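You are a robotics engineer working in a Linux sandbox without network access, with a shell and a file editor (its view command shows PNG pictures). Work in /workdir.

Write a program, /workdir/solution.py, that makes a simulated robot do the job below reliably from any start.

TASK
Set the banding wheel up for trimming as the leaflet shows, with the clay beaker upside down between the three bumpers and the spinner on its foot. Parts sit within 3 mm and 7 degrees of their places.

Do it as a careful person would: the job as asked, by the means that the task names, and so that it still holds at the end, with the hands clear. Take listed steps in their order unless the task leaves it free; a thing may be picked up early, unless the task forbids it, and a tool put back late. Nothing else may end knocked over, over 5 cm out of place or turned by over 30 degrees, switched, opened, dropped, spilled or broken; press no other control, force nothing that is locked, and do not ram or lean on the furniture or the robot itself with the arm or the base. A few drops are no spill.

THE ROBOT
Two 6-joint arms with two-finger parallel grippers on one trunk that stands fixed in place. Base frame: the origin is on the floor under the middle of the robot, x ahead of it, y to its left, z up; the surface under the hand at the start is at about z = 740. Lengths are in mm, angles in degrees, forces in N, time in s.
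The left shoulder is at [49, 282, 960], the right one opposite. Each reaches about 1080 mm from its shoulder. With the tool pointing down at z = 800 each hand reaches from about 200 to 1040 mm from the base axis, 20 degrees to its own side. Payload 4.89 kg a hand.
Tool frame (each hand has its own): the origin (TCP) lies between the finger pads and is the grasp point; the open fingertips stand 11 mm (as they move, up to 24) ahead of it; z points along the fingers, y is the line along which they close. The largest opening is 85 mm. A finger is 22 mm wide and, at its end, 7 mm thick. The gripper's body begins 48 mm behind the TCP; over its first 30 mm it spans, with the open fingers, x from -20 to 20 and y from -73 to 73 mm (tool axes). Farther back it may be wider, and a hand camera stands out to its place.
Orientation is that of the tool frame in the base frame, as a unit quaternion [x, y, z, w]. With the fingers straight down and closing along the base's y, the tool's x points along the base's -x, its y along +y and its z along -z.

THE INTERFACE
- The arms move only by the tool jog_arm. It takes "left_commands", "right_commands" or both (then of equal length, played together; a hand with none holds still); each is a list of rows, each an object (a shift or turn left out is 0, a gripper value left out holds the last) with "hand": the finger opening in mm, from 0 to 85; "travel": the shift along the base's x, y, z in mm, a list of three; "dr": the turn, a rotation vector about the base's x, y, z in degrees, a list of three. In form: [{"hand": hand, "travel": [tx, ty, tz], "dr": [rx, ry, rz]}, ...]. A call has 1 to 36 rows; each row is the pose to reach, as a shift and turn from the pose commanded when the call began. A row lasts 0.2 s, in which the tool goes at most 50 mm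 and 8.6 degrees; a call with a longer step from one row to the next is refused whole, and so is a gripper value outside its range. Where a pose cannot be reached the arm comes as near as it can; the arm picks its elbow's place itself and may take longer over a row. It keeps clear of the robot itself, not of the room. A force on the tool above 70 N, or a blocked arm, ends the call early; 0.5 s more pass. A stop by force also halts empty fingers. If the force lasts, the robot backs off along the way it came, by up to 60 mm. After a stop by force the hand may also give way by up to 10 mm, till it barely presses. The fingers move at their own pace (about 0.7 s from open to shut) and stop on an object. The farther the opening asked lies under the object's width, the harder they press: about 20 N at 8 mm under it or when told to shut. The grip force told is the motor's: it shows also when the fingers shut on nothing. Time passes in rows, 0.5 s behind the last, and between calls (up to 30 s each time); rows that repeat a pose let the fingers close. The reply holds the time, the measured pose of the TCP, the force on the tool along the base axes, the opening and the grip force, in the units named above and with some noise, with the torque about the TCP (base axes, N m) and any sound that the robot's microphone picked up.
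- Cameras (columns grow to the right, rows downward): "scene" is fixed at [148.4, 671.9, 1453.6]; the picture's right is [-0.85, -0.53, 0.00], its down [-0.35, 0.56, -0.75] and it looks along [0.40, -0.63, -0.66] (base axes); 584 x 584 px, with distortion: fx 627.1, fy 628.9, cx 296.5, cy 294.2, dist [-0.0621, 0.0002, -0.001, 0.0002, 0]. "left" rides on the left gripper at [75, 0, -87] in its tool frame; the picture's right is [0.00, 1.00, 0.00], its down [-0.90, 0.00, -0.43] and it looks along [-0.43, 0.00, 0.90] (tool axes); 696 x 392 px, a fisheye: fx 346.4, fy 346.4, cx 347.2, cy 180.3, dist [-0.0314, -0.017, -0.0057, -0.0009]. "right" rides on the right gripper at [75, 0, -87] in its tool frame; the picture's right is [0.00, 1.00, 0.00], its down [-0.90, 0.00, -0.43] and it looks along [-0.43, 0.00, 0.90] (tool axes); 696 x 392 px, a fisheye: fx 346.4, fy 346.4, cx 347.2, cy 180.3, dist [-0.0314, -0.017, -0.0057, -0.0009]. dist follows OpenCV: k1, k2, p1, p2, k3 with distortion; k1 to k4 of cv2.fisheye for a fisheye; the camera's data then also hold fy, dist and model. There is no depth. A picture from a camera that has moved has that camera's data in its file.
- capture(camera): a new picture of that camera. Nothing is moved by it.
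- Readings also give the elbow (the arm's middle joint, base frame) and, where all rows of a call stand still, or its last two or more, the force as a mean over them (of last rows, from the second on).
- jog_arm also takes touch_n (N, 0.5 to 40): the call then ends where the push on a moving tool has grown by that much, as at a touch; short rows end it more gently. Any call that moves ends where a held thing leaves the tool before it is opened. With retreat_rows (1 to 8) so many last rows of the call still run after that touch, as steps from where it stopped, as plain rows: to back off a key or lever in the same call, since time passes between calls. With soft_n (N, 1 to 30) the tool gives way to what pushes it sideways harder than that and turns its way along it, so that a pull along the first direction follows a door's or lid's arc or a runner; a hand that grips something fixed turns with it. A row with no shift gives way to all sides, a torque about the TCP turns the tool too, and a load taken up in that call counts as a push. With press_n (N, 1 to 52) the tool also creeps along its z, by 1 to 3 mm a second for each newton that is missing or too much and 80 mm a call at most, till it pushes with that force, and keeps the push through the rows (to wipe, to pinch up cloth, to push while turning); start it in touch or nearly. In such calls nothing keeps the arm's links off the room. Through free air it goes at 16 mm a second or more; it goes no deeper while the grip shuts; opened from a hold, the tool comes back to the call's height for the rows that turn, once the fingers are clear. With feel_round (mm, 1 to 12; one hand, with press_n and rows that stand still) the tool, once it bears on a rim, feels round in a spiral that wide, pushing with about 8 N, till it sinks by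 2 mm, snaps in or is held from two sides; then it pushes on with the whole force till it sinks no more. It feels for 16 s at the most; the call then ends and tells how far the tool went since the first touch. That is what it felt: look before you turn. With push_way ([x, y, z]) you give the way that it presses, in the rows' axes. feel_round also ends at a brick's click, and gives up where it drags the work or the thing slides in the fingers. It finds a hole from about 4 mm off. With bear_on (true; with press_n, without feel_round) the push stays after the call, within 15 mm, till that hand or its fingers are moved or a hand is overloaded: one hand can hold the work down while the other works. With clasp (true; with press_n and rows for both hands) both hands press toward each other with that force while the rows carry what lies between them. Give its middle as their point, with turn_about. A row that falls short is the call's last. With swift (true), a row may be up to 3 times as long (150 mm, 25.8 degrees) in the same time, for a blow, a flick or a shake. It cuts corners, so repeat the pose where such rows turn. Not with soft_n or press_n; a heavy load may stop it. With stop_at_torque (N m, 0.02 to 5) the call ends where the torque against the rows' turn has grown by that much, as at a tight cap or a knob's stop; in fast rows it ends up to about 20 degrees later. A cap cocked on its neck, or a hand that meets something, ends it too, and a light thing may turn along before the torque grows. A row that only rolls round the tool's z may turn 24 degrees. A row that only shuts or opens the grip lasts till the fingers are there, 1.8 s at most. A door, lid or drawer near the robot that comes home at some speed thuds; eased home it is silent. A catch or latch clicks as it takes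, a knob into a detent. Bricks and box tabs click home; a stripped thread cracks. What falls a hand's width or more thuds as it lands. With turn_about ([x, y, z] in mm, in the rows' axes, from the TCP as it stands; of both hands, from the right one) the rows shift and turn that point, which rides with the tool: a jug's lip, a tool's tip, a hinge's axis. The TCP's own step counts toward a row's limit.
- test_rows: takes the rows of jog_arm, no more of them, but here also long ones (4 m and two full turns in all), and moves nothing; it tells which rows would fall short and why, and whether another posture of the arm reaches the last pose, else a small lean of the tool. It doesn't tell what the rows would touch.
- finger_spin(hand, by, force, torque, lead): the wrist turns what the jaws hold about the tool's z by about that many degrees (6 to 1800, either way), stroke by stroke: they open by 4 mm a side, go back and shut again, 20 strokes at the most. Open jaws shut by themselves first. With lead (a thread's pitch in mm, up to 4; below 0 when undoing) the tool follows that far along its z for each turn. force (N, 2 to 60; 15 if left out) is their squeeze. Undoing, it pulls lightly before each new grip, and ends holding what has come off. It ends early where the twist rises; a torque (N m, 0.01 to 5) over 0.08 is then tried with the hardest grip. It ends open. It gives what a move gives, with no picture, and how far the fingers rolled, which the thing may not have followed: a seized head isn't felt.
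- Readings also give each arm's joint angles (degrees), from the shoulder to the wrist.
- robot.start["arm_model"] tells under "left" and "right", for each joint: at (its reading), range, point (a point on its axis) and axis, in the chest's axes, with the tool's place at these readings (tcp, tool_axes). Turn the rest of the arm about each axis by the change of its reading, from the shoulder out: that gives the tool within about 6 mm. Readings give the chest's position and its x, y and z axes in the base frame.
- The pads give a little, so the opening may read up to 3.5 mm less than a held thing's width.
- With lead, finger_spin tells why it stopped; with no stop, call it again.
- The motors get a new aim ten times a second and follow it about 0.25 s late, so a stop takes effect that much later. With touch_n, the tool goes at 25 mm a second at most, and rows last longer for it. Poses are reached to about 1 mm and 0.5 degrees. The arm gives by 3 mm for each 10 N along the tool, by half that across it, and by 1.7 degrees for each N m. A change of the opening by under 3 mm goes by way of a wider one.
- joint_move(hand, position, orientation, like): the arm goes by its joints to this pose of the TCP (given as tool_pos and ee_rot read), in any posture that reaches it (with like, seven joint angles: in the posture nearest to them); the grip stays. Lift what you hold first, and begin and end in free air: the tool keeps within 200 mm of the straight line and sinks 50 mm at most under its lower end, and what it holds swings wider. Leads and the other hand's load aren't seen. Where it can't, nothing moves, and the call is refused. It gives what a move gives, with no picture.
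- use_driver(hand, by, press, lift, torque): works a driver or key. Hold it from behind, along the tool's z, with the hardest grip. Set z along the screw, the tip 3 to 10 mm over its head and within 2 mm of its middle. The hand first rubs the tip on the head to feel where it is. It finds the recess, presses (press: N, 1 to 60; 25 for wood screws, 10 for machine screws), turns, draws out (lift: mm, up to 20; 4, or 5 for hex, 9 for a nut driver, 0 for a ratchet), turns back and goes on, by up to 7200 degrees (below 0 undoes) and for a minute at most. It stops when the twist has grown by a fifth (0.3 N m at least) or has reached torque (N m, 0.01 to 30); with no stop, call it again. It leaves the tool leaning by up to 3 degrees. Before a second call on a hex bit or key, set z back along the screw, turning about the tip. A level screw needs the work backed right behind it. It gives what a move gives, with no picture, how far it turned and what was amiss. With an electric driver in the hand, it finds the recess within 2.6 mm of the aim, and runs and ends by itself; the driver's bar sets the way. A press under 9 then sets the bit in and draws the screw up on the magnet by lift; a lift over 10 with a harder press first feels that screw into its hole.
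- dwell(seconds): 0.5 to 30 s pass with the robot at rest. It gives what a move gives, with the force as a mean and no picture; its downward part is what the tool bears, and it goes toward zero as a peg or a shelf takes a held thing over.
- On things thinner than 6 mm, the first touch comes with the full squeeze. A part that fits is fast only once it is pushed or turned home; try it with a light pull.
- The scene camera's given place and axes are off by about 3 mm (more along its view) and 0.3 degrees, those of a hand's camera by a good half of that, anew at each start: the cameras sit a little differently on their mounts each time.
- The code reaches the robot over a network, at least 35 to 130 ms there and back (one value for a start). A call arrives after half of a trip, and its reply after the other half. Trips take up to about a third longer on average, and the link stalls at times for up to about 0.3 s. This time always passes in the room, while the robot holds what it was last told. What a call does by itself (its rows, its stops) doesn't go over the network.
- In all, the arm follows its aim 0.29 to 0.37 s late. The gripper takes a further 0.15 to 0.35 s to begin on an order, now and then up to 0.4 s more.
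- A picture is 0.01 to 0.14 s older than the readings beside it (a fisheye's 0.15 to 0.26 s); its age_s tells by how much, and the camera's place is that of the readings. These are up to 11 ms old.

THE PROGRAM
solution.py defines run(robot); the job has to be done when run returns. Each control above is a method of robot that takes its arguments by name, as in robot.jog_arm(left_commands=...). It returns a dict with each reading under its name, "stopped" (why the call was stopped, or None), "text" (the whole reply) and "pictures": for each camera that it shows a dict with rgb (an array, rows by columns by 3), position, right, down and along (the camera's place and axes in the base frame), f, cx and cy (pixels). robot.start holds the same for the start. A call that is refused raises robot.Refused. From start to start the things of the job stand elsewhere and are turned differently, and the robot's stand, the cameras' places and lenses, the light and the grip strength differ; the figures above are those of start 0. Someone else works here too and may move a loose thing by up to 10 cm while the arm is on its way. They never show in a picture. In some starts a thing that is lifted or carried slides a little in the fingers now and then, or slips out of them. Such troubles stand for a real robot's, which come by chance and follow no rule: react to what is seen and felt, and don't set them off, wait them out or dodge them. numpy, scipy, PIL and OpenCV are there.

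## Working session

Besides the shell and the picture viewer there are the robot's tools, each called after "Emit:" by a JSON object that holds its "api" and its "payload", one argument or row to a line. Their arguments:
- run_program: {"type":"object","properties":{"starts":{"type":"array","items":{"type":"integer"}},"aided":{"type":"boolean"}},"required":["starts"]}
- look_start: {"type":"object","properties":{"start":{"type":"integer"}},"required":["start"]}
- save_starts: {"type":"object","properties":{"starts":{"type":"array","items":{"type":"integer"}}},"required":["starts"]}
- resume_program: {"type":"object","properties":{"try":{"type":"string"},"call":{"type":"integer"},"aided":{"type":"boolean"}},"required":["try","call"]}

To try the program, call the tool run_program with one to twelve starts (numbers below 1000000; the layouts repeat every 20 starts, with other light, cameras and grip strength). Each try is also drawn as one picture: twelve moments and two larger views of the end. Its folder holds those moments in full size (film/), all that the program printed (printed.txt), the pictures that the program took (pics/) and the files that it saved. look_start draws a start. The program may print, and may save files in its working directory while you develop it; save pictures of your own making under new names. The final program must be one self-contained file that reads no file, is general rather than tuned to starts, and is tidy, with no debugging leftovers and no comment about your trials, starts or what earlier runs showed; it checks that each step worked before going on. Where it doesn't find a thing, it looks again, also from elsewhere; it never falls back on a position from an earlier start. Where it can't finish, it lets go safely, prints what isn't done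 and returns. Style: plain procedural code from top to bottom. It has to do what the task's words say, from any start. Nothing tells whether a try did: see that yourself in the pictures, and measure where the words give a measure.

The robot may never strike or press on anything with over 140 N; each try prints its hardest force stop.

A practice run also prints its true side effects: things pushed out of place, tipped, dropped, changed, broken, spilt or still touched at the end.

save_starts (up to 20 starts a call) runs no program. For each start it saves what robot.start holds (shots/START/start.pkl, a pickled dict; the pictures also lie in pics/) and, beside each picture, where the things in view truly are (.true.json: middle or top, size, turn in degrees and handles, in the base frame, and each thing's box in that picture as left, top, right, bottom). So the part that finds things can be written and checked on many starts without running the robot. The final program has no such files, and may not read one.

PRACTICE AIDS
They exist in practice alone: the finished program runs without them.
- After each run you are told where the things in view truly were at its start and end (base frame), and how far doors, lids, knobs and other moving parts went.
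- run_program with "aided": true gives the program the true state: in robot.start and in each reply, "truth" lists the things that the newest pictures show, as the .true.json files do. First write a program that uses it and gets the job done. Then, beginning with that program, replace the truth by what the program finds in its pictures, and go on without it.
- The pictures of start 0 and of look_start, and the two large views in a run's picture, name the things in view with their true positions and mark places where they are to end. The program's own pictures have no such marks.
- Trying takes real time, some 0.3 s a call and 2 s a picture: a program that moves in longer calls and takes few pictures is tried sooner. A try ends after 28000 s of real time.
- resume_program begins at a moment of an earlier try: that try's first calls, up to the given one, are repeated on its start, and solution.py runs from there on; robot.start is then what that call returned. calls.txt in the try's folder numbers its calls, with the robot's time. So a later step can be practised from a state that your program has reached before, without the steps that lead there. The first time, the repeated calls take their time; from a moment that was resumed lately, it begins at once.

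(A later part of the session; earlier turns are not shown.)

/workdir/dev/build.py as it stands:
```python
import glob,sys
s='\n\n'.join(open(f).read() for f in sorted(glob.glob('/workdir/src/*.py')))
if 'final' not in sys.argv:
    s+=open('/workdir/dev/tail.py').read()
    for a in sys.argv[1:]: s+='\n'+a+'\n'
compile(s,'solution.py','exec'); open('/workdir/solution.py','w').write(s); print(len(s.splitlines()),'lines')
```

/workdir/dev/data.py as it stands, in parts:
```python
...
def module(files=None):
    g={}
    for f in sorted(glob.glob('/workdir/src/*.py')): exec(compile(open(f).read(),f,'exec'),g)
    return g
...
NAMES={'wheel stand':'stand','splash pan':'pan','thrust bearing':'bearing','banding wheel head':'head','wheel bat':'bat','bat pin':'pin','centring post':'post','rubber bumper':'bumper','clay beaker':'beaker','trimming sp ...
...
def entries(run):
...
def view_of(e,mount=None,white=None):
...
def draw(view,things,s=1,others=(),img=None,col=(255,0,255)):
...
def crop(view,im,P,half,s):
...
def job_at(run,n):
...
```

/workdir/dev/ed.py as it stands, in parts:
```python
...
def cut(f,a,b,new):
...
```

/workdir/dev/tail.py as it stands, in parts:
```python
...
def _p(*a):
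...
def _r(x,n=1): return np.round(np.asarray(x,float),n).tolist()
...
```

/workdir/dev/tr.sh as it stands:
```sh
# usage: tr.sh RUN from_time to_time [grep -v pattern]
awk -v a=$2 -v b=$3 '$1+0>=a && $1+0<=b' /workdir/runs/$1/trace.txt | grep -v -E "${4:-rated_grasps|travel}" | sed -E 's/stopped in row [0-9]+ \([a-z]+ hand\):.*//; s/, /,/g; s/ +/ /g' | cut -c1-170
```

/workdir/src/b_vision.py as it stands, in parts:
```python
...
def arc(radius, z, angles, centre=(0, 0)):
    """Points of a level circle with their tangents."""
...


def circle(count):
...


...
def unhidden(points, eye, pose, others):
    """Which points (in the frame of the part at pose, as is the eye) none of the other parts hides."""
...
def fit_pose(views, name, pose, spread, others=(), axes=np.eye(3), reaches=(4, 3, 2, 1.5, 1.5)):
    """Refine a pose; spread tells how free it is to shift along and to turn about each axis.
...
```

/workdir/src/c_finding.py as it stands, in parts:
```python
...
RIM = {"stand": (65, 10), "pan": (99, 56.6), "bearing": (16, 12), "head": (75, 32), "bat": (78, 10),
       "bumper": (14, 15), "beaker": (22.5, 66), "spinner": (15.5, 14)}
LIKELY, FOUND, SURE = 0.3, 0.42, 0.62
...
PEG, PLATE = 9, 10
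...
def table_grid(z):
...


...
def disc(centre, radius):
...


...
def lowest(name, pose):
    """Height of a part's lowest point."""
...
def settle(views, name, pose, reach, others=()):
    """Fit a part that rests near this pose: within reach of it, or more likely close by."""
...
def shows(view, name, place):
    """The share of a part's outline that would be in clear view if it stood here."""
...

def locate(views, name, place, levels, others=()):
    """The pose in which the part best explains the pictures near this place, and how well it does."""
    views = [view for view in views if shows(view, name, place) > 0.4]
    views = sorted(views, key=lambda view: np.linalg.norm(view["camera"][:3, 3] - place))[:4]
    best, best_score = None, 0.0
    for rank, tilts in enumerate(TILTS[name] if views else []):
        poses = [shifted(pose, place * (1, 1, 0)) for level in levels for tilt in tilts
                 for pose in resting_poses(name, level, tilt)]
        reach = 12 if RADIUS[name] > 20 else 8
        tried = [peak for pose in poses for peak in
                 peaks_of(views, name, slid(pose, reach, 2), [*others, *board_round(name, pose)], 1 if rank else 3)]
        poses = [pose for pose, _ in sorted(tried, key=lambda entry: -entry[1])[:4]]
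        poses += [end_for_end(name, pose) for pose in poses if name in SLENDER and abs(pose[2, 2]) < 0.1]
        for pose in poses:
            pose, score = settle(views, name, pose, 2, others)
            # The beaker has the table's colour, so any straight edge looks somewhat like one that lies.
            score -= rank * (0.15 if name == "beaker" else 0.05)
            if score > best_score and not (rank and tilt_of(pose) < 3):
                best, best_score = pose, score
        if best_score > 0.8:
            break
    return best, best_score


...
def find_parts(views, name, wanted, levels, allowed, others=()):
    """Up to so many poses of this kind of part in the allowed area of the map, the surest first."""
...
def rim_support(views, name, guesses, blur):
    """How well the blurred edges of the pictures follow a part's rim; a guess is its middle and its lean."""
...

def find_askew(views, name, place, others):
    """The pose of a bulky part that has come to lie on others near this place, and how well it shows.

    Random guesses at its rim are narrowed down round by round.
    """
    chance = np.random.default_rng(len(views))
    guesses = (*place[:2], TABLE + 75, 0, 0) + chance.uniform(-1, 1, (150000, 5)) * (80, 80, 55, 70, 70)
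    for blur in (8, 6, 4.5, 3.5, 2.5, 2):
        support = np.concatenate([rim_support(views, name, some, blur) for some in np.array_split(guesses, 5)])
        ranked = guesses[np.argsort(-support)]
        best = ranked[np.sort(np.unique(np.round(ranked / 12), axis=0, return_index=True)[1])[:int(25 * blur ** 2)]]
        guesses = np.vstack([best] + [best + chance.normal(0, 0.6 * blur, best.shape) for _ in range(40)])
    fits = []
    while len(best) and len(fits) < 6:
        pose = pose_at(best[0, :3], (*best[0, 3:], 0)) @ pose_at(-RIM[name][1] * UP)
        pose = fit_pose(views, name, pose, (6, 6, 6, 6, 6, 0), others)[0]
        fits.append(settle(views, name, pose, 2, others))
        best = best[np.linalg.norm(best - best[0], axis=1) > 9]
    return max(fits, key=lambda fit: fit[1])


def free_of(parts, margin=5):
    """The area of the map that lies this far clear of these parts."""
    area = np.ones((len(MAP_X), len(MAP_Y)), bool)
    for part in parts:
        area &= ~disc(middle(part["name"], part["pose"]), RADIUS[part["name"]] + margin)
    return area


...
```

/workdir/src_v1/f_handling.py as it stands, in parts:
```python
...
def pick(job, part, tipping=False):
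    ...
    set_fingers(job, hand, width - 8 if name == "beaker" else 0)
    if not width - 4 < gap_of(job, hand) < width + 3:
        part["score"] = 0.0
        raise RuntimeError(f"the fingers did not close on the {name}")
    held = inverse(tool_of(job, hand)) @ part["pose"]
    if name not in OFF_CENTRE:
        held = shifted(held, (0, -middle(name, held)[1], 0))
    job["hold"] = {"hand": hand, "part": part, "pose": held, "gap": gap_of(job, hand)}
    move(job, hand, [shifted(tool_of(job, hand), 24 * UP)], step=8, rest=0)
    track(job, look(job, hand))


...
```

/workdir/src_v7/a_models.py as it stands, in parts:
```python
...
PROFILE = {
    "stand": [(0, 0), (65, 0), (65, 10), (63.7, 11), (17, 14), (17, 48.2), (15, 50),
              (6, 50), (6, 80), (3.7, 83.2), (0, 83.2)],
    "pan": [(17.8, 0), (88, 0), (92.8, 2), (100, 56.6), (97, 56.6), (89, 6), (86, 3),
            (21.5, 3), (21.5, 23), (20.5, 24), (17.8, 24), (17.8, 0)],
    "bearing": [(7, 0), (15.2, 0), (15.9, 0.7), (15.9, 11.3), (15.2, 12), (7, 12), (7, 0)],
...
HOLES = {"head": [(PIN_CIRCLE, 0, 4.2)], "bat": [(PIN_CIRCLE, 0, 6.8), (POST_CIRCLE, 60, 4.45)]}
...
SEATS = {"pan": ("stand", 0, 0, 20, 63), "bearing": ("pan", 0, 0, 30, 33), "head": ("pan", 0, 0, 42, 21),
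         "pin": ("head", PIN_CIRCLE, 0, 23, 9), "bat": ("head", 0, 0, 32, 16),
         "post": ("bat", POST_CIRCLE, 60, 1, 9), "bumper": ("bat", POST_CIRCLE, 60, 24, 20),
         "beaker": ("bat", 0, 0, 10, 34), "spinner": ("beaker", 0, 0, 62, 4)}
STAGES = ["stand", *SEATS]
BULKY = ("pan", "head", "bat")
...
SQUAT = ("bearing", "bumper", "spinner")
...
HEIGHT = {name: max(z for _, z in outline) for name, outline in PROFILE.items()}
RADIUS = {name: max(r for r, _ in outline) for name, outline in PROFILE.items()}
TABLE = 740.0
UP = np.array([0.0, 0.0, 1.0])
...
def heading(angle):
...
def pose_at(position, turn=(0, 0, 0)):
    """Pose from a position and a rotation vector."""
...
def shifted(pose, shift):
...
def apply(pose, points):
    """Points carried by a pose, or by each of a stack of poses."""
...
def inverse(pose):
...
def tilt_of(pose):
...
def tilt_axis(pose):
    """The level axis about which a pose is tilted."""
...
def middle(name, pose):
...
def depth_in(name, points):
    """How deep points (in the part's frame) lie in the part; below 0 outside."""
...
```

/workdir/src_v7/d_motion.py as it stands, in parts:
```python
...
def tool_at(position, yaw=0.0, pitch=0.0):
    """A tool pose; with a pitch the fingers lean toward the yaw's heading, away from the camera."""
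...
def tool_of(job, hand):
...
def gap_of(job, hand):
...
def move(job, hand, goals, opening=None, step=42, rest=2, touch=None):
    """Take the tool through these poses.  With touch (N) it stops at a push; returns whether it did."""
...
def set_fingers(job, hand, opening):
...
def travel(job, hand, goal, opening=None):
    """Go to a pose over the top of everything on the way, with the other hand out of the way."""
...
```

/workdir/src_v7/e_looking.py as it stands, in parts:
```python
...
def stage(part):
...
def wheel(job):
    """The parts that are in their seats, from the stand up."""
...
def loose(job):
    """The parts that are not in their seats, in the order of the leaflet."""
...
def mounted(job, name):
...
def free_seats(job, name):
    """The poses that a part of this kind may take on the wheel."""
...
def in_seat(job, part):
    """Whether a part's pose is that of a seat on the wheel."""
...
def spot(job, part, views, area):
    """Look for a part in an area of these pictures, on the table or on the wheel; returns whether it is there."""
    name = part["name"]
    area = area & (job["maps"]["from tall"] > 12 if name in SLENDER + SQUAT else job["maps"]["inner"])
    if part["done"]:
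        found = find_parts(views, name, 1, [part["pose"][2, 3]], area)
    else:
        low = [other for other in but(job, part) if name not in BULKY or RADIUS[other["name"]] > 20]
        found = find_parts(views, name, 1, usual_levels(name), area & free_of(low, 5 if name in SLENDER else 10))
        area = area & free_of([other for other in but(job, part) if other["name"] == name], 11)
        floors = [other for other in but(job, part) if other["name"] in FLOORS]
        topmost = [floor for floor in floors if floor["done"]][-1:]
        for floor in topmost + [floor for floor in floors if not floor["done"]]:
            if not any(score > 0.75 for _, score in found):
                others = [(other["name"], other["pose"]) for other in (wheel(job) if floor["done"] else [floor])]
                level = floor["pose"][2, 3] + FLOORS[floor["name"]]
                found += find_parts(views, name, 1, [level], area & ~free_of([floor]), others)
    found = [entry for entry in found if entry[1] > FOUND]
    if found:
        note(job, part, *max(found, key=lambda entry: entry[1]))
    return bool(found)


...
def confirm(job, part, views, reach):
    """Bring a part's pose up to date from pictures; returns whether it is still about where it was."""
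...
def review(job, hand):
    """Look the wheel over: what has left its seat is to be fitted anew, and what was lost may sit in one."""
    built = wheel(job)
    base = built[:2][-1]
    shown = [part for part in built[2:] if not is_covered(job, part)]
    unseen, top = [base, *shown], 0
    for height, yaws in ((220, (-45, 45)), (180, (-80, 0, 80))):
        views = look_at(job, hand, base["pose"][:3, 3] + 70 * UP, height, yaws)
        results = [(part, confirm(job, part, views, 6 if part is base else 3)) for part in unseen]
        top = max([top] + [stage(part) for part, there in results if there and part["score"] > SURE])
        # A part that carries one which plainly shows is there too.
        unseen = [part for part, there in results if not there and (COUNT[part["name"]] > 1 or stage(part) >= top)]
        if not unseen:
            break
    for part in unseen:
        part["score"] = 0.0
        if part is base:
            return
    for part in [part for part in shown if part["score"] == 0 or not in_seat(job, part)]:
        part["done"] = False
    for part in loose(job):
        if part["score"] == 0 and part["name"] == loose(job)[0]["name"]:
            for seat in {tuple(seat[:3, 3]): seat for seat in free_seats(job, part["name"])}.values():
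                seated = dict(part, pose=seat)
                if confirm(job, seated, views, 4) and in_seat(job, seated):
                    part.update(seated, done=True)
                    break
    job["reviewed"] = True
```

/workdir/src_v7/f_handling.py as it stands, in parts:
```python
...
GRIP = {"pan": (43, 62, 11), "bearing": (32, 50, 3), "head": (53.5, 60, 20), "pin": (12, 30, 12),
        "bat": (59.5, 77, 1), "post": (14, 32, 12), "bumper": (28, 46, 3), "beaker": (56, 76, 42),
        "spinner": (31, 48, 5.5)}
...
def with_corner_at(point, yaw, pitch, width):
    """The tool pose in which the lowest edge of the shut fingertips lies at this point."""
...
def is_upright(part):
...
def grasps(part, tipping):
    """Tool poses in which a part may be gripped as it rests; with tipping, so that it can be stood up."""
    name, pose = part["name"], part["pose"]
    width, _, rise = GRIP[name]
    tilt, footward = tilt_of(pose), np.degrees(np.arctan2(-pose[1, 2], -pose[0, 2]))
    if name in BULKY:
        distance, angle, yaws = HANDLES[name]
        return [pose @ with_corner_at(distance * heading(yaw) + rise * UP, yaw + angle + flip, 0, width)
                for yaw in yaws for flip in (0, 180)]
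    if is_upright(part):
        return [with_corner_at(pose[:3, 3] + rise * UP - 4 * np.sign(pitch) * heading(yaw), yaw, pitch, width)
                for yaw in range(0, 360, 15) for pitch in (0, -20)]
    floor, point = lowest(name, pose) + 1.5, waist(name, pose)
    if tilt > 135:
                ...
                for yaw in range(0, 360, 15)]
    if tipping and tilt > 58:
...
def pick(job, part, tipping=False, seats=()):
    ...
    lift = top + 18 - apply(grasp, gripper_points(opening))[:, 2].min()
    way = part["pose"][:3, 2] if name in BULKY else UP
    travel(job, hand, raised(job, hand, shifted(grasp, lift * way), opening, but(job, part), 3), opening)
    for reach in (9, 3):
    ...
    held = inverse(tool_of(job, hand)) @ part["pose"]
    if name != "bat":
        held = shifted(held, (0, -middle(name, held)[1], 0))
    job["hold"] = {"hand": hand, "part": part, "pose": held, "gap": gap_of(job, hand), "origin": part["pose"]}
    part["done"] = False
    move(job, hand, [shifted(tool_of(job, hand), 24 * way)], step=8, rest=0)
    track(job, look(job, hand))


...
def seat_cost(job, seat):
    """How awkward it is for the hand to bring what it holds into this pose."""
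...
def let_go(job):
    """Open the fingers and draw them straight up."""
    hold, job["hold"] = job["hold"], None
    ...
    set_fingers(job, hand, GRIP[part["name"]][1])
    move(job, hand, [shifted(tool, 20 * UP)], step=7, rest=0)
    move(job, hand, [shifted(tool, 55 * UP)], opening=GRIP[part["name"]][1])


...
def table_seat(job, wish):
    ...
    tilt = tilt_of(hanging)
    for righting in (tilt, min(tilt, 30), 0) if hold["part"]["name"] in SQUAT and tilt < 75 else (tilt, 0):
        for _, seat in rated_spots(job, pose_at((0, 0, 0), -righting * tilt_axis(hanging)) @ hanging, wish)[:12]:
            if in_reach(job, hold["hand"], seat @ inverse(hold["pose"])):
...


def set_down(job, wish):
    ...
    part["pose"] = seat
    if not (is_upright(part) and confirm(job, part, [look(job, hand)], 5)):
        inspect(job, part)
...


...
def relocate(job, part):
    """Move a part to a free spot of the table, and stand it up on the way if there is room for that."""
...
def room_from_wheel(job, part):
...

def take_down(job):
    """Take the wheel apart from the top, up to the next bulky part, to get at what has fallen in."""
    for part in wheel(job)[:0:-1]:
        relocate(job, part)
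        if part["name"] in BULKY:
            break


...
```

View /tmp/a.png

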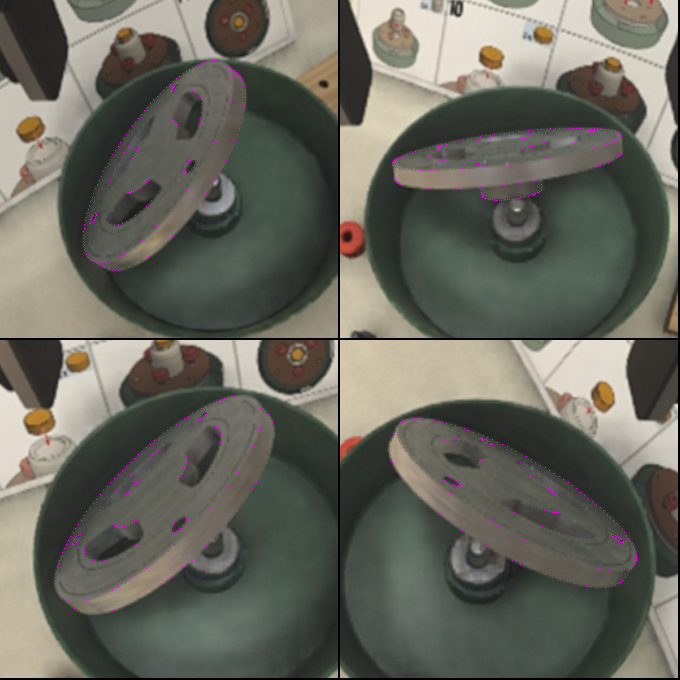

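```bash
cd /workdir; cat dev/ed.py; python3 - <<'E'
import re
def sub(f,a,b):
    p='/workdir/src/'+f; s=open(p).read(); assert s.count(a)==1,(f,a,s.count(a)); open(p,'w').write(s.replace(a,b))
s=open('/workdir/src/c_finding.py').read()
i=s.index('def find_askew'); j=s.index('def free_of')
new='''def is_possible(name, pose, others):
    """Whether a part in this pose keeps out of the table and of the other parts."""
    points = apply(pose, np.vstack([arc(r, z, circle(48))[:, :3] for r, z in PROFILE[name] if r > 20]))
    return points[:, 2].min() > TABLE - 4 and all(
        depth_in(other, apply(inverse(other_pose), points)).max() < 4 for other, other_pose in others)


def find_askew(views, name, allowed, others):
    """Poses in which a bulky part may lie on or against others in the allowed area, with how well each shows.

    Random guesses at its rim are narrowed down round by round.
    """
    places = table_grid(TABLE + 75)[allowed]
    views = best_views(views, name, places.mean(0)) if len(places) else []
    if len(views) < 2:
        return []
    chance = np.random.default_rng(len(places))
    guesses = np.repeat(np.pad(places, ((0, 0), (0, 2))), 20, 0)
    guesses += chance.uniform(-1, 1, guesses.shape) * (1, 1, 55, 70, 70)
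    for blur in (8, 6, 4.5, 3.5, 2.5, 2):
        support = [rim_support(views, name, guesses[i:i + 30000], blur) for i in range(0, len(guesses), 30000)]
        ranked = guesses[np.argsort(-np.concatenate(support))]
        best = ranked[np.sort(np.unique(np.round(ranked / 12), axis=0, return_index=True)[1])[:int(25 * blur ** 2)]]
        guesses = np.vstack([best] + [best + chance.normal(0, 0.6 * blur, best.shape) for _ in range(40)])
    fits = []
    while len(best) and len(fits) < 6:
        pose = pose_at(best[0, :3], (*best[0, 3:], 0)) @ pose_at(-RIM[name][1] * UP)
        pose = fit_pose(views, name, pose, (6, 6, 6, 6, 6, 0), others)[0]
        fits.append(settle(views, name, pose, 2, others))
        best = best[np.linalg.norm(best - best[0], axis=1) > 9]
    return [(pose, score) for pose, score in fits if is_possible(name, pose, others)]


'''
open('/workdir/src/c_finding.py','w').write(s[:i]+new+s[j:])
sub('c_finding.py','''def locate(views, name, place, levels, others=()):
    """The pose in which the part best explains the pictures near this place, and how well it does."""
    views = [view for view in views if shows(view, name, place) > 0.4]
    views = sorted(views, key=lambda view: np.linalg.norm(view["camera"][:3, 3] - place))[:4]
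''','''def best_views(views, name, place):
    """The nearest pictures that would show the part if it stood here."""
    views = [view for view in views if shows(view, name, place) > 0.4]
    return sorted(views, key=lambda view: np.linalg.norm(view["camera"][:3, 3] - place))[:4]


def locate(views, name, place, levels, others=()):
    """The pose in which the part best explains the pictures near this place, and how well it does."""
    views = best_views(views, name, place)
''')
E
cat > dev/askew.py <<'E'
from data import *
cv2.setNumThreads(1)
def test(run,I,name,rad=170,cen=None):
    L=entries('/workdir/runs/'+run); V=[view_of(L[i]) for i in I]; e=L[I[-1]]
    others=[(p[0],np.array(p[1])) for p in e['parts'] if p[3] and p[0]!=name]
    t0=time.time(); F=find_askew(V,name,disc(np.array(e['parts'][0][1])[:3,3] if cen is None else cen,rad),others)
    t=[t for t in e['truth'] if NAMES.get(t['name'])==name]
    F=sorted(F,key=lambda f:-f[1])
    print(run,I,name,'on',others[-1][0] if others else '', len(others),'%.0fs'%(time.time()-t0),[(middle(name,p).round().tolist(),round(tilt_of(p)),round(s,2)) for p,s in F[:2]],t and (t[0]['centre'],t[0]['tilt']),flush=True)
    return [crop(v,draw(v,[(name,F[0][0])],1.3,others),middle(name,F[0][0]),130,1.3) for v in V[:2]] if F else []
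if __name__=='__main__':
    from multiprocessing import Pool
    J=[('032_start185',I,'head') for I in([55,56,57],[50,51],[52,53,54],[91,92,93],[58,59,60],list(range(61,73)))]+[('032_start185',[50,51],'head',35,(776,15))]
    for run in('032_start181','032_start188','032_start183','032_start186'):
        if not os.path.exists('/workdir/runs/'+run): continue
        L=entries('/workdir/runs/'+run)
        for name in BULKY:
            prev={'pan':'stand','head':'bearing','bat':'pin'}[name]
            I=[i for i,e in enumerate(L) if e['tag']=='look_at' and any(p[0]==prev and p[3] for p in e['parts']) and not any(p[0]==name and p[3] for p in e['parts'])][-2:]
            if I: J.append((run,I,name))
    with Pool(os.cpu_count()) as P: P.starmap(test,J)
E
nproc; ls runs | grep 032; cd dev; time OMP_NUM_THREADS=1 timeout 550 python3 askew.py
```

```text
def sub(f,a,b):
    import glob; f=glob.glob('/workdir/src/'+f+'*')[0]
    s=open(f).read(); assert s.count(a)==1,(f,a,s.count(a)); open(f,'w').write(s.replace(a,b))
def cut(f,a,b,new):
    import glob; f=glob.glob('/workdir/src/'+f+'*')[0]
    s=open(f).read(); i=s.index(a); j=s.index(b,i) if b else len(s); open(f,'w').write(s[:i]+new+s[j:])
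2
032_start180
032_start181
032_start182
032_start183
032_start184
032_start185
032_start186
032_start187
032_start188
032_start189
032_start194
032_start198
032_start185 [55, 56, 57] head on pan 2 20s [([775.0, 15.0, 816.0], 52, 0.72), ([775.0, 15.0, 817.0], 52, 0.71)] ([776.0, 15.0, 816.0], 51)
032_start185 [91, 92, 93] head on bearing 3 21s [([775.0, 16.0, 816.0], 51, 0.76), ([779.0, 18.0, 807.0], 51, 0.36)] ([775.0, 16.0, 816.0], 51)
032_start185 [50, 51] head on bearing 3 14s [([776.0, 15.0, 816.0], 51, 0.78), ([776.0, 15.0, 816.0], 51, 0.78)] ([776.0, 15.0, 816.0], 51)
032_start185 [58, 59, 60] head on pan 2 20s [([776.0, 15.0, 816.0], 51, 0.77), ([776.0, 15.0, 816.0], 51, 0.77)] ([776.0, 15.0, 816.0], 51)
032_start185 [52, 53, 54] head on bearing 3 21s [([776.0, 15.0, 816.0], 51, 0.82), ([776.0, 15.0, 816.0], 51, 0.81)] ([776.0, 15.0, 816.0], 51)
032_start185 [50, 51] head on bearing 3 5s [([776.0, 15.0, 816.0], 51, 0.78), ([776.0, 15.0, 816.0], 51, 0.78)] ([776.0, 15.0, 816.0], 51)
032_start185 [61, 62, 63, 64, 65, 66, 67, 68, 69, 70, 71, 72] head on pan 2 25s [([775.0, 15.0, 816.0], 52, 0.79), ([775.0, 15.0, 816.0], 52, 0.66)] ([776.0, 15.0, 816.0], 51)
032_start181 [19, 20] pan on stand 1 13s [] ([439.0, 240.0, 768.0], 0)
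032_start181 [55, 56] bat on bearing 7 15s [([377.0, 19.0, 809.0], 18, 0.8), ([377.0, 16.0, 804.0], 25, 0.69)] ([565.0, -405.0, 763.0], 0)
032_start181 [32, 33] head on bearing 3 15s [([365.0, 6.0, 835.0], 22, 0.24), ([365.0, 9.0, 833.0], 24, 0.24)] ([433.0, -173.0, 756.0], 0)
032_start188 [12, 13] pan on stand 1 15s [] ([549.0, 203.0, 768.0], 0)
032_start188 [47, 48] bat on bearing 7 16s [([407.0, -12.0, 819.0], 7, 0.66)] ([484.0, -414.0, 763.0], 0)
032_start188 [24, 25] head on bearing 3 13s [([395.0, -24.0, 834.0], 21, 0.2)] ([452.0, -211.0, 756.0], 0)
032_start183 [12, 13] pan on stand 1 15s [([738.0, 15.0, 822.0], 42, 0.01), ([741.0, 30.0, 819.0], 42, 0.01)] ([586.0, 173.0, 768.0], 0)
032_start183 [47, 48] bat on bearing 7 16s [([575.0, -33.0, 809.0], 7, 0.95), ([575.0, -34.0, 812.0], 5, 0.91)] ([615.0, -463.0, 763.0], 0)
032_start183 [24, 25] head on bearing 3 13s [([750.0, -81.0, 838.0], 44, 0.48), ([739.0, -77.0, 847.0], 43, 0.45)] ([544.0, -234.0, 756.0], 0)
032_start186 [21, 22] pan on stand 1 13s [([681.0, -101.0, 830.0], 43, 0.01), ([691.0, -122.0, 821.0], 42, 0.01)] ([513.0, 75.0, 768.0], 0)
032_start186 [55, 56] bat on bearing 7 14s [([509.0, -135.0, 805.0], 27, 0.56), ([510.0, -140.0, 807.0], 26, 0.19)] ([495.0, -542.0, 763.0], 0)
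032_start186 [33, 34] head on bearing 3 13s [([523.0, -158.0, 831.0], 24, 0.19), ([495.0, -139.0, 835.0], 20, 0.18)] ([428.0, -326.0, 756.0], 0)
real	2m35.436s
user	4m31.142s
sys	0m13.909s
```

```bash
cd /workdir/dev; python3 - <<'E'
from ed import *
cut('c_','def is_possible','def find_askew','''def lies_on_top(name, pose, others):
    """Whether a part in this pose is above the table and little covered by the others."""
    rim = arc(*RIM[name], circle(48))[:, :3]
    eye = apply(inverse(pose), pose[:3, 3] + 1000 * UP)
    return lowest(name, pose) > TABLE - 4 and unhidden(rim, eye, pose, others).mean() > 0.8


''')
sub('c_','''    return [(pose, score) for pose, score in fits if is_possible(name, pose, others)]''',
'''    # Among so many guesses some fit fairly well by chance.
    return [(pose, score - 0.12) for pose, score in fits if lies_on_top(name, pose, others)]''')

sub('e_','''                found += find_parts(views, name, 1, [level], area & ~free_of([floor]), others)
''','''                found += find_parts(views, name, 1, [level], area & ~free_of([floor]), others)
        if name in BULKY and not any(score > SURE for _, score in found):
            others = [(other["name"], other["pose"]) for other in wheel(job)]
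            found += find_askew(views, name, area & disc(others[0][1][:3, 3], 170), others)
''')
sub('e_','''    for part in unseen:
        part["score"] = 0.0
''','''    # While a bulky part is lost, it may lie on the wheel and hide the others.
    for part in [] if any(part["name"] in BULKY and part["score"] == 0 for part in loose(job)) else unseen:
        part["score"] = 0.0
''')
sub('e_','''                if confirm(job, seated, views, 4) and in_seat(job, seated):
''','''                needed = SURE if part["name"] in BULKY else LIKELY
                if confirm(job, seated, views, 4) and in_seat(job, seated) and seated["score"] > needed:
''')

sub('f_','''        return [pose @ with_corner_at(distance * heading(yaw) + rise * UP, yaw + angle + flip, 0, width)
                for yaw in yaws for flip in (0, 180)]
''','''        options = [pose @ with_corner_at(distance * heading(yaw) + rise * UP, yaw + angle + flip, 0, width)
                   for yaw in yaws for flip in (0, 180)]
        if name in HOLES and tilt > 28:
            # A plate that stands steeply can also be pinched at the top of its rim.
            plate = pose_at(apply(pose, (HEIGHT[name] - PLATE / 2) * UP), (tilt - 90) * tilt_axis(pose))
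            options += [plate @ tool_at(RADIUS[name] * UP, footward + flip) for flip in (-90, 90)]
        return options
''')
sub('f_','''    way = part["pose"][:3, 2] if name in BULKY else UP
''','''    way = -grasp[:3, 2] if name in BULKY else UP
    pinch = name in BULKY and abs(grasp[:3, 1] @ part["pose"][:3, 2]) > 0.7
    width = PLATE if pinch else width
''')
sub('f_','''    if name != "bat":
''','''    if name != "bat" and not pinch:
''')
sub('f_','''    job["hold"] = {"hand": hand, "part": part, "pose": held, "gap": gap_of(job, hand), "origin": part["pose"]}
''','''    job["hold"] = {"hand": hand, "part": part, "pose": held, "gap": gap_of(job, hand), "origin": part["pose"],
                   "pinch": pinch}
''')
sub('f_','''24 * way)], step=8, rest=0)''','''24 * UP)], step=8, rest=0)''')
sub('f_','''    """Open the fingers and draw them straight up."""''','''    """Open the fingers and draw them straight up, or back off the rim of a pinched plate."""''')
sub('f_','''    move(job, hand, [shifted(tool, 20 * UP)], step=7, rest=0)
    move(job, hand, [shifted(tool, 55 * UP)], opening=GRIP[part["name"]][1])
''','''    way = -tool[:3, 2] if hold["pinch"] else UP
    move(job, hand, [shifted(tool, 20 * way)], step=7, rest=0)
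    move(job, hand, [shifted(tool, 55 * way)], opening=GRIP[part["name"]][1])
''')
sub('f_','''    for righting in (tilt, min(tilt, 30), 0) if hold["part"]["name"] in SQUAT and tilt < 75 else (tilt, 0):
''','''    rightings = (tilt, min(tilt, 30), 0) if hold["part"]["name"] in SQUAT and tilt < 75 else (tilt, 0)
    for righting in (60,) if hold["pinch"] else rightings:
''')
sub('f_','''    if not (is_upright(part) and confirm(''','''    if not (tilt_of(seat) < 10 and confirm(''')
sub('f_','''            take_down(job)
    elif stage(built[-1]) > stage(waiting[0]):
''','''            take_down(job)
        elif lost[0]["name"] in BULKY and stage(lost[0]) > stage(built[-1]):
            job["reviewed"] = False
            if room_from_wheel(job, lost[0]) < 0:
                relocate(job, lost[0])
    elif stage(built[-1]) > stage(waiting[0]):
''')
E
cd /workdir; diff -r src_v7 src | grep -c '^[<>]'; awk 'length>120' src/*.py
cat > dev/probe.py <<'E'
import sys
from data import *
# usage: probe.py RUN entry out.pkl  -> pickled job at that log entry
run,n=sys.argv[1],int(sys.argv[2])
L,job=job_at(run,n)
job['mount']={e['hand']:np.array(e['mount']) for e in L if 'mount' in e}
job['white']={e['hand']:np.array(e['white'],np.float32) for e in L if e.get('white') is not None}
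job.update(surveyed=True,reviewed=False,upset=False,setbacks=1)
pickle.dump(job,open(sys.argv[3],'wb')); print(job['hand'],list(job['mount']),[(p['name'],round(p['score'],2),p['done']) for p in job['parts']])
E
cd dev; OMP_NUM_THREADS=1 python3 probe.py 032_start185 50 job185.pkl
```

```text
111
right ['right', 'left'] [('stand', 0.71, True), ('pan', 0.78, True), ('head', 0.0, False), ('bat', 0.88, False), ('beaker', 0.85, False), ('spinner', 0.83, False), ('bumper', 0.94, False), ('bumper', 0.93, False), ('bumper', 0.89, False), ('pin', 0.89, False), ('pin', 0.87, False), ('pin', 0.86, False), ('post', 0.89, False), ('post', 0.88, False), ('post', 0.9, False), ('bearing', 0.48, True)]
```

```bash
cd /workdir; python3 dev/build.py "_LIMIT=620" "import pickle
def survey(job): job.update(pickle.load(open('/workdir/dev/job185.pkl','rb'))); _D['job']=job"
```

```text
1821 lines
```

Emit:
{"api": "resume_program", "payload": {
  "try": "032_start185",
  "call": 169,
  "aided": true
}}

```text
start 185: the program ran to its end; ended at 639 s after 170 calls; force stops 0; side effects: none; picture: runs/037_start185/film.png
truly, at the start (base frame, mm): wheel stand middle [750.0, 0.0, 781.0], turned 87.0 degrees; splash pan middle [389.0, 160.0, 768.0], turned -164.0 degrees; thrust bearing middle [674.0, -193.0, 746.0], turned 175.0 degrees; banding wheel head middle [468.0, -237.0, 756.0], turned 101.0 degrees; wheel bat middle [529.0, -467.0, 763.0], turned -85.0 degrees; bat pin middle [745.0, -157.0, 758.0], turned -90.0 degrees; centring post middle [537.0, -65.0, 761.0], turned 60.0 degrees; rubber bumper middle [701.0, 126.0, 748.0], turned -118.0 degrees; bat pin middle [745.0, -192.0, 758.0], turned -90.0 degrees; centring post middle [796.0, -364.0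, 747.0], turned 173.0 degrees; rubber bumper middle [688.0, 291.0, 748.0], turned 113.0 degrees; bat pin middle [746.0, -227.0, 758.0], turned -90.0 degrees; centring post middle [634.0, 72.0, 761.0], turned 155.0 degrees; rubber bumper middle [741.0, 328.0, 748.0], turned -89.0 degrees; clay beaker middle [537.0, 366.0, 773.0], turned -80.0 degrees; trimming spinner middle [620.0, 342.0, 747.0], turned -58.0 degrees
truly, at the end (base frame, mm): splash pan middle [750.0, 0.0, 788.0], turned -163.0 degrees; banding wheel head middle [750.0, 0.0, 818.0], turned -164.0 degrees; wheel bat middle [749.0, -1.0, 839.0], turned -44.0 degrees; bat pin middle [767.0, -61.0, 837.0], turned -149.0 degrees; centring post middle [537.0, -65.0, 761.0], turned 60.0 degrees; rubber bumper middle [701.0, 126.0, 748.0], turned -118.0 degrees; bat pin middle [689.0, 14.0, 837.0], turned -137.0 degrees; centring post middle [641.0, -320.0, 762.0], turned 135.0 degrees; rubber bumper middle [688.0, 291.0, 748.0], turned 113.0 degrees; bat pin middle [794.0, 44.0, 837.0], turned -59.0 degrees; centring post middle [634.0, 72.0, 761.0], turned 155.0 degrees; rubber bumper middle [741.0, 328.0, 748.0], turned -89.0 degrees; clay beaker middle [537.0, 366.0, 773.0], turned -80.0 degrees; trimming spinner middle [620.0, 342.0, 747.0], turned -58.0 degrees; leaflet middle [952.0, 23.0, 873.0], turned -93.0 degrees; parts board middle [765.0, -232.0, 747.0], turned -90.0 degrees
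Traceback (most recent call last):
  File "solution.py", line 1809, in run
    try: _run(robot)
         ~~~~^^^^^^^
  File "solution.py", line 1734, in run
    attempt(job, next_step if job["surveyed"] else survey)
    ~~~~~~~^^^^^^^^^^^^^^^^^^^^^^^^^^^^^^^^^^^^^^^^^^^^^^^
  File "solution.py", line 1815, in attempt
    if job['state']['clock']>_LIMIT: raise TimeoutError('practice time limit')
                                     ^^^^^^^^^^^^^^^^^^^^^^^^^^^^^^^^^^^^^^^^^
TimeoutError: practice time limit
```

```bash
cd /workdir; bash dev/tr.sh 037_start185 0 470 "rated_graspsX" | head -70
```

```text
 318.8 review 
 318.8 travel right [753.0,-0.0,963.0] roll -45 lean 0
 323.2 travel right [751.0,3.0,963.0] roll 45 lean 0
 327.1 confirm: #1 True pan@[750.9,0.0,788.3] t0 s0.42 ERR[-0.1,0.0,-2.7] T3
 327.1 confirm: #1 False bearing@[749.3,-0.2,796.0] t0 s0.48 ERR[-0.7,-0.2,0.0] T0
 327.1 travel right [759.0,-13.0,923.0] roll -79 lean 0
 332.3 travel right [765.0,6.0,923.0] roll 0 lean 0
 335.9 travel right [748.0,15.0,923.0] roll 79 lean 0
 339.6 confirm: #4 True bearing@[749.0,-0.6,796.0] t0 s0.32 ERR[-1.0,-0.6,0.0] T0
 339.6 confirm: #4 False head@[750.9,0.0,818.0] t0 s0.00 ERR[-25.1,-15.0,2.0] T51 dyaw24.0
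 339.6 search head@[751.0,4.8,852.2] t0 s0.00 ERR[-25.0,-10.2,36.2] T51 dyaw-6.4
 339.6 travel right [722.0,28.0,993.0] roll -62 lean 0
 345.3 travel right [717.0,-9.0,993.0] roll 0 lean 0
 348.3 travel right [746.0,-32.0,993.0] roll 62 lean 0
 351.6 spot: #7 True head@[775.9,15.0,816.0] t51 s0.64 ERR[-0.1,0.0,0.0] T51 dyaw-11.6
 351.6 inspect head@[775.9,15.0,816.0] t51 s0.64 ERR[-0.1,0.0,0.0] T51 dyaw-11.6
 351.6 travel right [764.0,20.0,994.0] roll -46 lean 0
 385.8 travel right [771.0,4.0,994.0] roll 46 lean 0
 389.6 spot: #9 True head@[775.4,14.9,816.0] t52 s0.73 ERR[-0.6,-0.1,-0.0] T51 dyaw-11.6
 389.6 inspect: True head@[775.4,14.9,816.0] t52 s0.73 ERR[-0.6,-0.1,-0.0] T51 dyaw-11.6
 389.6 search: True head@[775.4,14.9,816.0] t52 s0.73 ERR[-0.6,-0.1,-0.0] T51 dyaw-11.6
 389.6 relocate ======== head cpu 46
 389.6 pick head@[775.4,14.9,816.0] t52 s0.73 ERR[-0.6,-0.1,-0.0] T51 dyaw-11.6
 389.6 rated_grasps: head tip=False [(18.0,'r',7),(18.7,'r',6)]
 389.6 travel right [718.0,-19.0,917.0] roll -78 lean 38
 401.9 confirm: #10 True head@[775.7,15.5,816.1] t51 s0.78 ERR[-0.3,0.5,0.1] T51 dyaw-11.6
 405.3 move: touch=6 -> False at [742.4,-2.6,881.5] foot F[-0.1,-0.6,-0.1] gap 59.9 
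 405.3 confirm: #11 True head@[775.6,15.6,816.4] t51 s0.73 ERR[-0.4,0.6,0.4] T51 dyaw-8.6
 406.8 align: [-0.04,0.48,0.46] aim [753.43,2.41,866.25]
 410.6 track: #12 head@[775.9,15.2,839.1] t52 s0.77 ERR[-0.1,0.2,0.1] T52 dyaw-8.9 in hand [0.4,-27.48,74.65] axis [-0.1,57.3] gap 9.8
 410.6 pick: head@[775.9,15.2,839.1] t52 s0.77 ERR[-0.1,0.2,0.1] T52 dyaw-8.9
 410.6 set_down 
 410.6 travel right [480.0,21.0,845.0] roll -13 lean 60
 420.2 track: #13 head@[478.0,77.6,799.4] t31 s0.77 ERR[-0.0,-0.4,-0.6] T31 dyaw-0.2 in hand [0.26,-27.86,74.55] axis [-0.2,57.3] gap 9.8
 424.3 move: touch=2.5 -> True at [480.6,21.0,819.4] foot [480.44,72.08,758.36] F[-0.5,-0.4,-4.2] gap 9.8 
 424.3 let_go 
 428.9 inspect head@[480.0,80.0,772.9] t31 s0.77 ERR[2.0,2.0,-27.1] T31 dyaw-0.2
 428.9 travel left [476.0,92.0,951.0] roll -46 lean 0
 428.9 travel right [430.0,-520.0,1050.0] roll 35 lean 0
 439.3 travel left [468.0,76.0,951.0] roll 46 lean 0
 443.4 spot: #15 True head@[480.0,64.6,756.0] t0 s0.95 ERR[-1.0,-0.4,0.0] T0 dyaw0.4
 443.4 inspect: True head@[480.0,64.6,756.0] t0 s0.95 ERR[-1.0,-0.4,0.0] T0 dyaw0.4
 443.4 review 
 443.4 travel left [752.0,-2.0,963.0] roll -45 lean 0
 448.8 travel left [753.0,1.0,963.0] roll 45 lean 0
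 454.2 confirm: #17 True pan@[749.2,-0.2,788.3] t0 s0.76 ERR[-0.8,-0.2,0.3] T0
 454.2 confirm: #17 True bearing@[748.8,0.6,796.0] t0 s0.50 ERR[-1.2,0.6,0.0] T0
 454.2 rated_grasps: pin tip=False [(5.9,'r',10),(6.4,'r',12)]
 454.2 rated_grasps: pin tip=False [(5.9,'r',10),(6.4,'r',12)]
 454.2 rated_grasps: post tip=False [(0.3,'l',44),(2.5,'l',42)]
 454.2 rated_grasps: post tip=False [(0.3,'l',44),(2.5,'l',42)]
 454.2 rated_grasps: bumper tip=False [(3.8,'l',38),(4.0,'l',40)]
 454.2 rated_grasps: bumper tip=False [(3.8,'l',38),(4.0,'l',40)]
 454.2 rated_grasps: head tip=False [(0.6,'l',3),(1.2,'l',0)]
 454.2 fit_part ======== head cpu 49
 454.2 pick head@[480.0,64.6,756.0] t0 s0.95 ERR[-1.0,-0.4,0.0] T0 dyaw0.4
 454.2 rated_grasps: head tip=False [(0.6,'l',3),(1.2,'l',0)]
 454.2 travel left [472.0,73.0,809.0] roll -20 lean 0
 462.6 confirm: #18 True head@[480.6,64.9,756.0] t0 s0.88 ERR[-0.4,-0.1,0.0] T0 dyaw0.3
 464.1 confirm: #19 True head@[480.5,64.6,756.0] t0 s0.86 ERR[-0.5,-0.4,0.0] T0 dyaw0.3
 466.6 move: touch=6 -> False at [472.9,72.3,779.7] foot F[0.3,0.9,0.6] gap 60.4 
 466.6 confirm: #20 True head@[480.6,64.8,756.0] t0 s0.79 ERR[-0.4,-0.2,0.0] T0 dyaw0.3
 466.6 align: [-0.48,0.82,0.73] aim [472.52,73.03,760.43]
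 470.0 track: #21 head@[480.2,64.5,779.2] t0 s0.86 ERR[0.2,-0.5,0.2] T0 dyaw0.4 in hand [-10.93,-0.15,39.9] axis [-0.5,0.2] gap 53.9
 470.0 pick: head@[480.2,64.5,779.2] t0 s0.86 ERR[0.2,-0.5,0.2] T0 dyaw0.4
 470.0 insert 
 470.0 travel left [738.0,3.0,879.0] roll 7 lean 1
 File "solution.py",line 1809,in run
 try: _run(robot)
 ~~~~^^^^^^^
```

View /workdir/runs/037_start185/film.png

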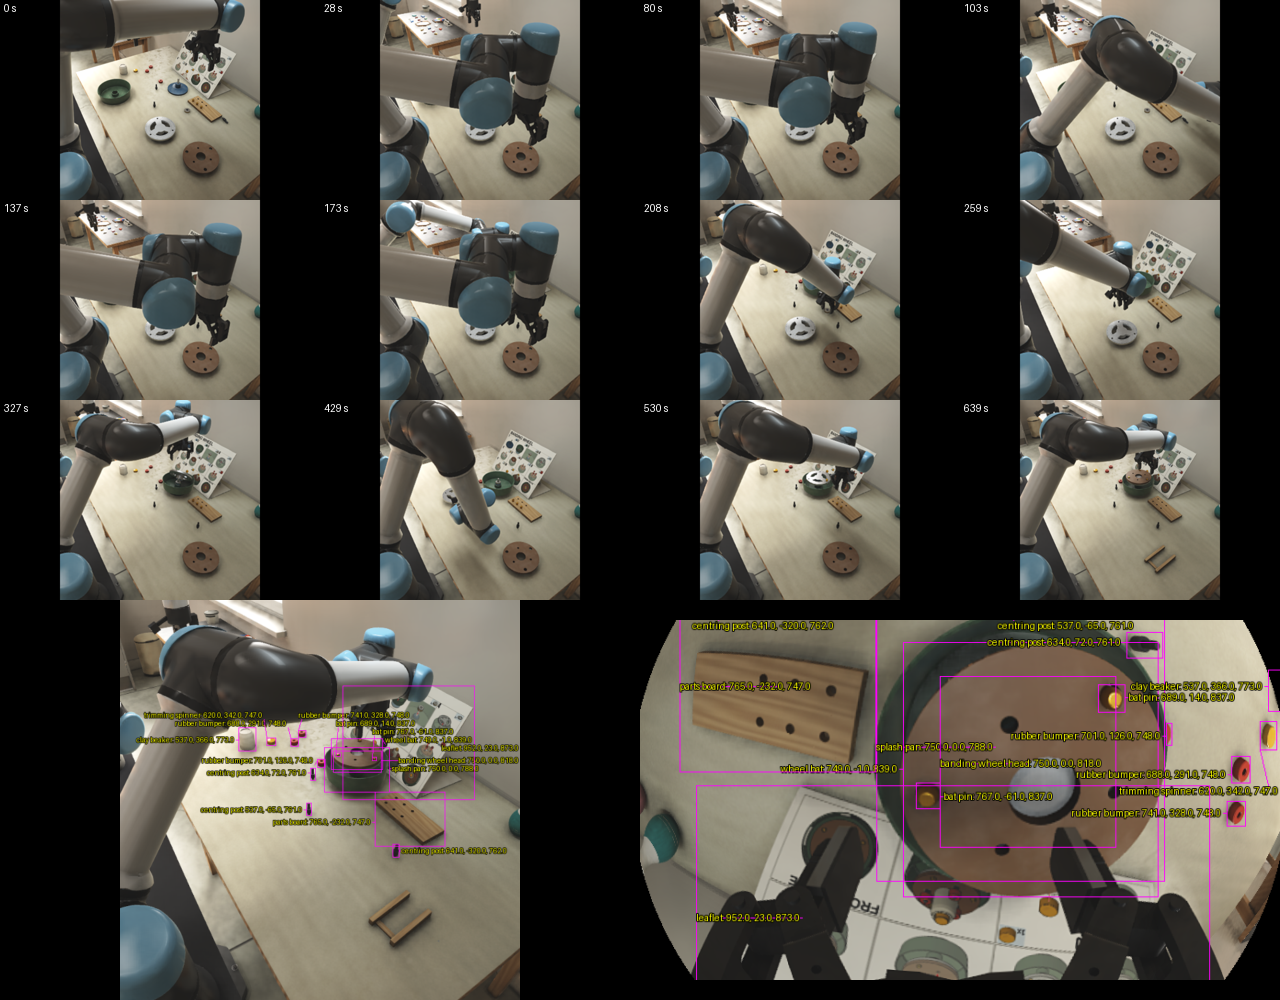

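```bash
cd /workdir; cat > dev/stage.py <<'E'
# practice only: let each bulky part go once, off-centre above the wheel; stop once the bat is on
_insert=insert; _staged=set()
def insert(job):
    hold=job['hold']; part=hold['part']; name=part['name']; hand=hold['hand']
    if name in BULKY and name not in _staged:
        _staged.add(name)
        rng=np.random.default_rng(int(abs(job['robot'].start['left_tool_pos'][0])*10)+STAGES.index(name))
        seat=min(free_seats(job,name),key=lambda seat:seat_cost(job,seat))
        d=rng.uniform(10,110); off=d*heading(180+rng.uniform(-90,90))
        travel(job,hand,shifted(seat,off+(SEATS[name][4]+16)*UP)@inverse(hold['pose']))
        _p('STAGED',name,_r(off)); print('staged',name,_r(off))
        set_fingers(job,hand,GRIP[name][1]); job['robot'].dwell(seconds=1)
        part['pose'],part['score'],job['hold']=tool_of(job,hand)@hold['pose'],0.0,None
        raise RuntimeError('staged release of the '+name)
    return _insert(job)
_attempt2=attempt
def attempt(job,action):
    if mounted(job,'bat') and job['reviewed']: print('bat is on at',job['state']['clock']); raise SystemError('stop')
    return _attempt2(job,action)
_run2=_run
def run(robot):
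    try: _run2(robot)
    except (SystemError,TimeoutError) as e: print(repr(e))
    except Exception: _p(_tb.format_exc()); print(_tb.format_exc()[-600:])
E
python3 dev/build.py "_LIMIT=1300" "exec(open('/workdir/dev/stage.py').read())"
```

```text
1820 lines
```

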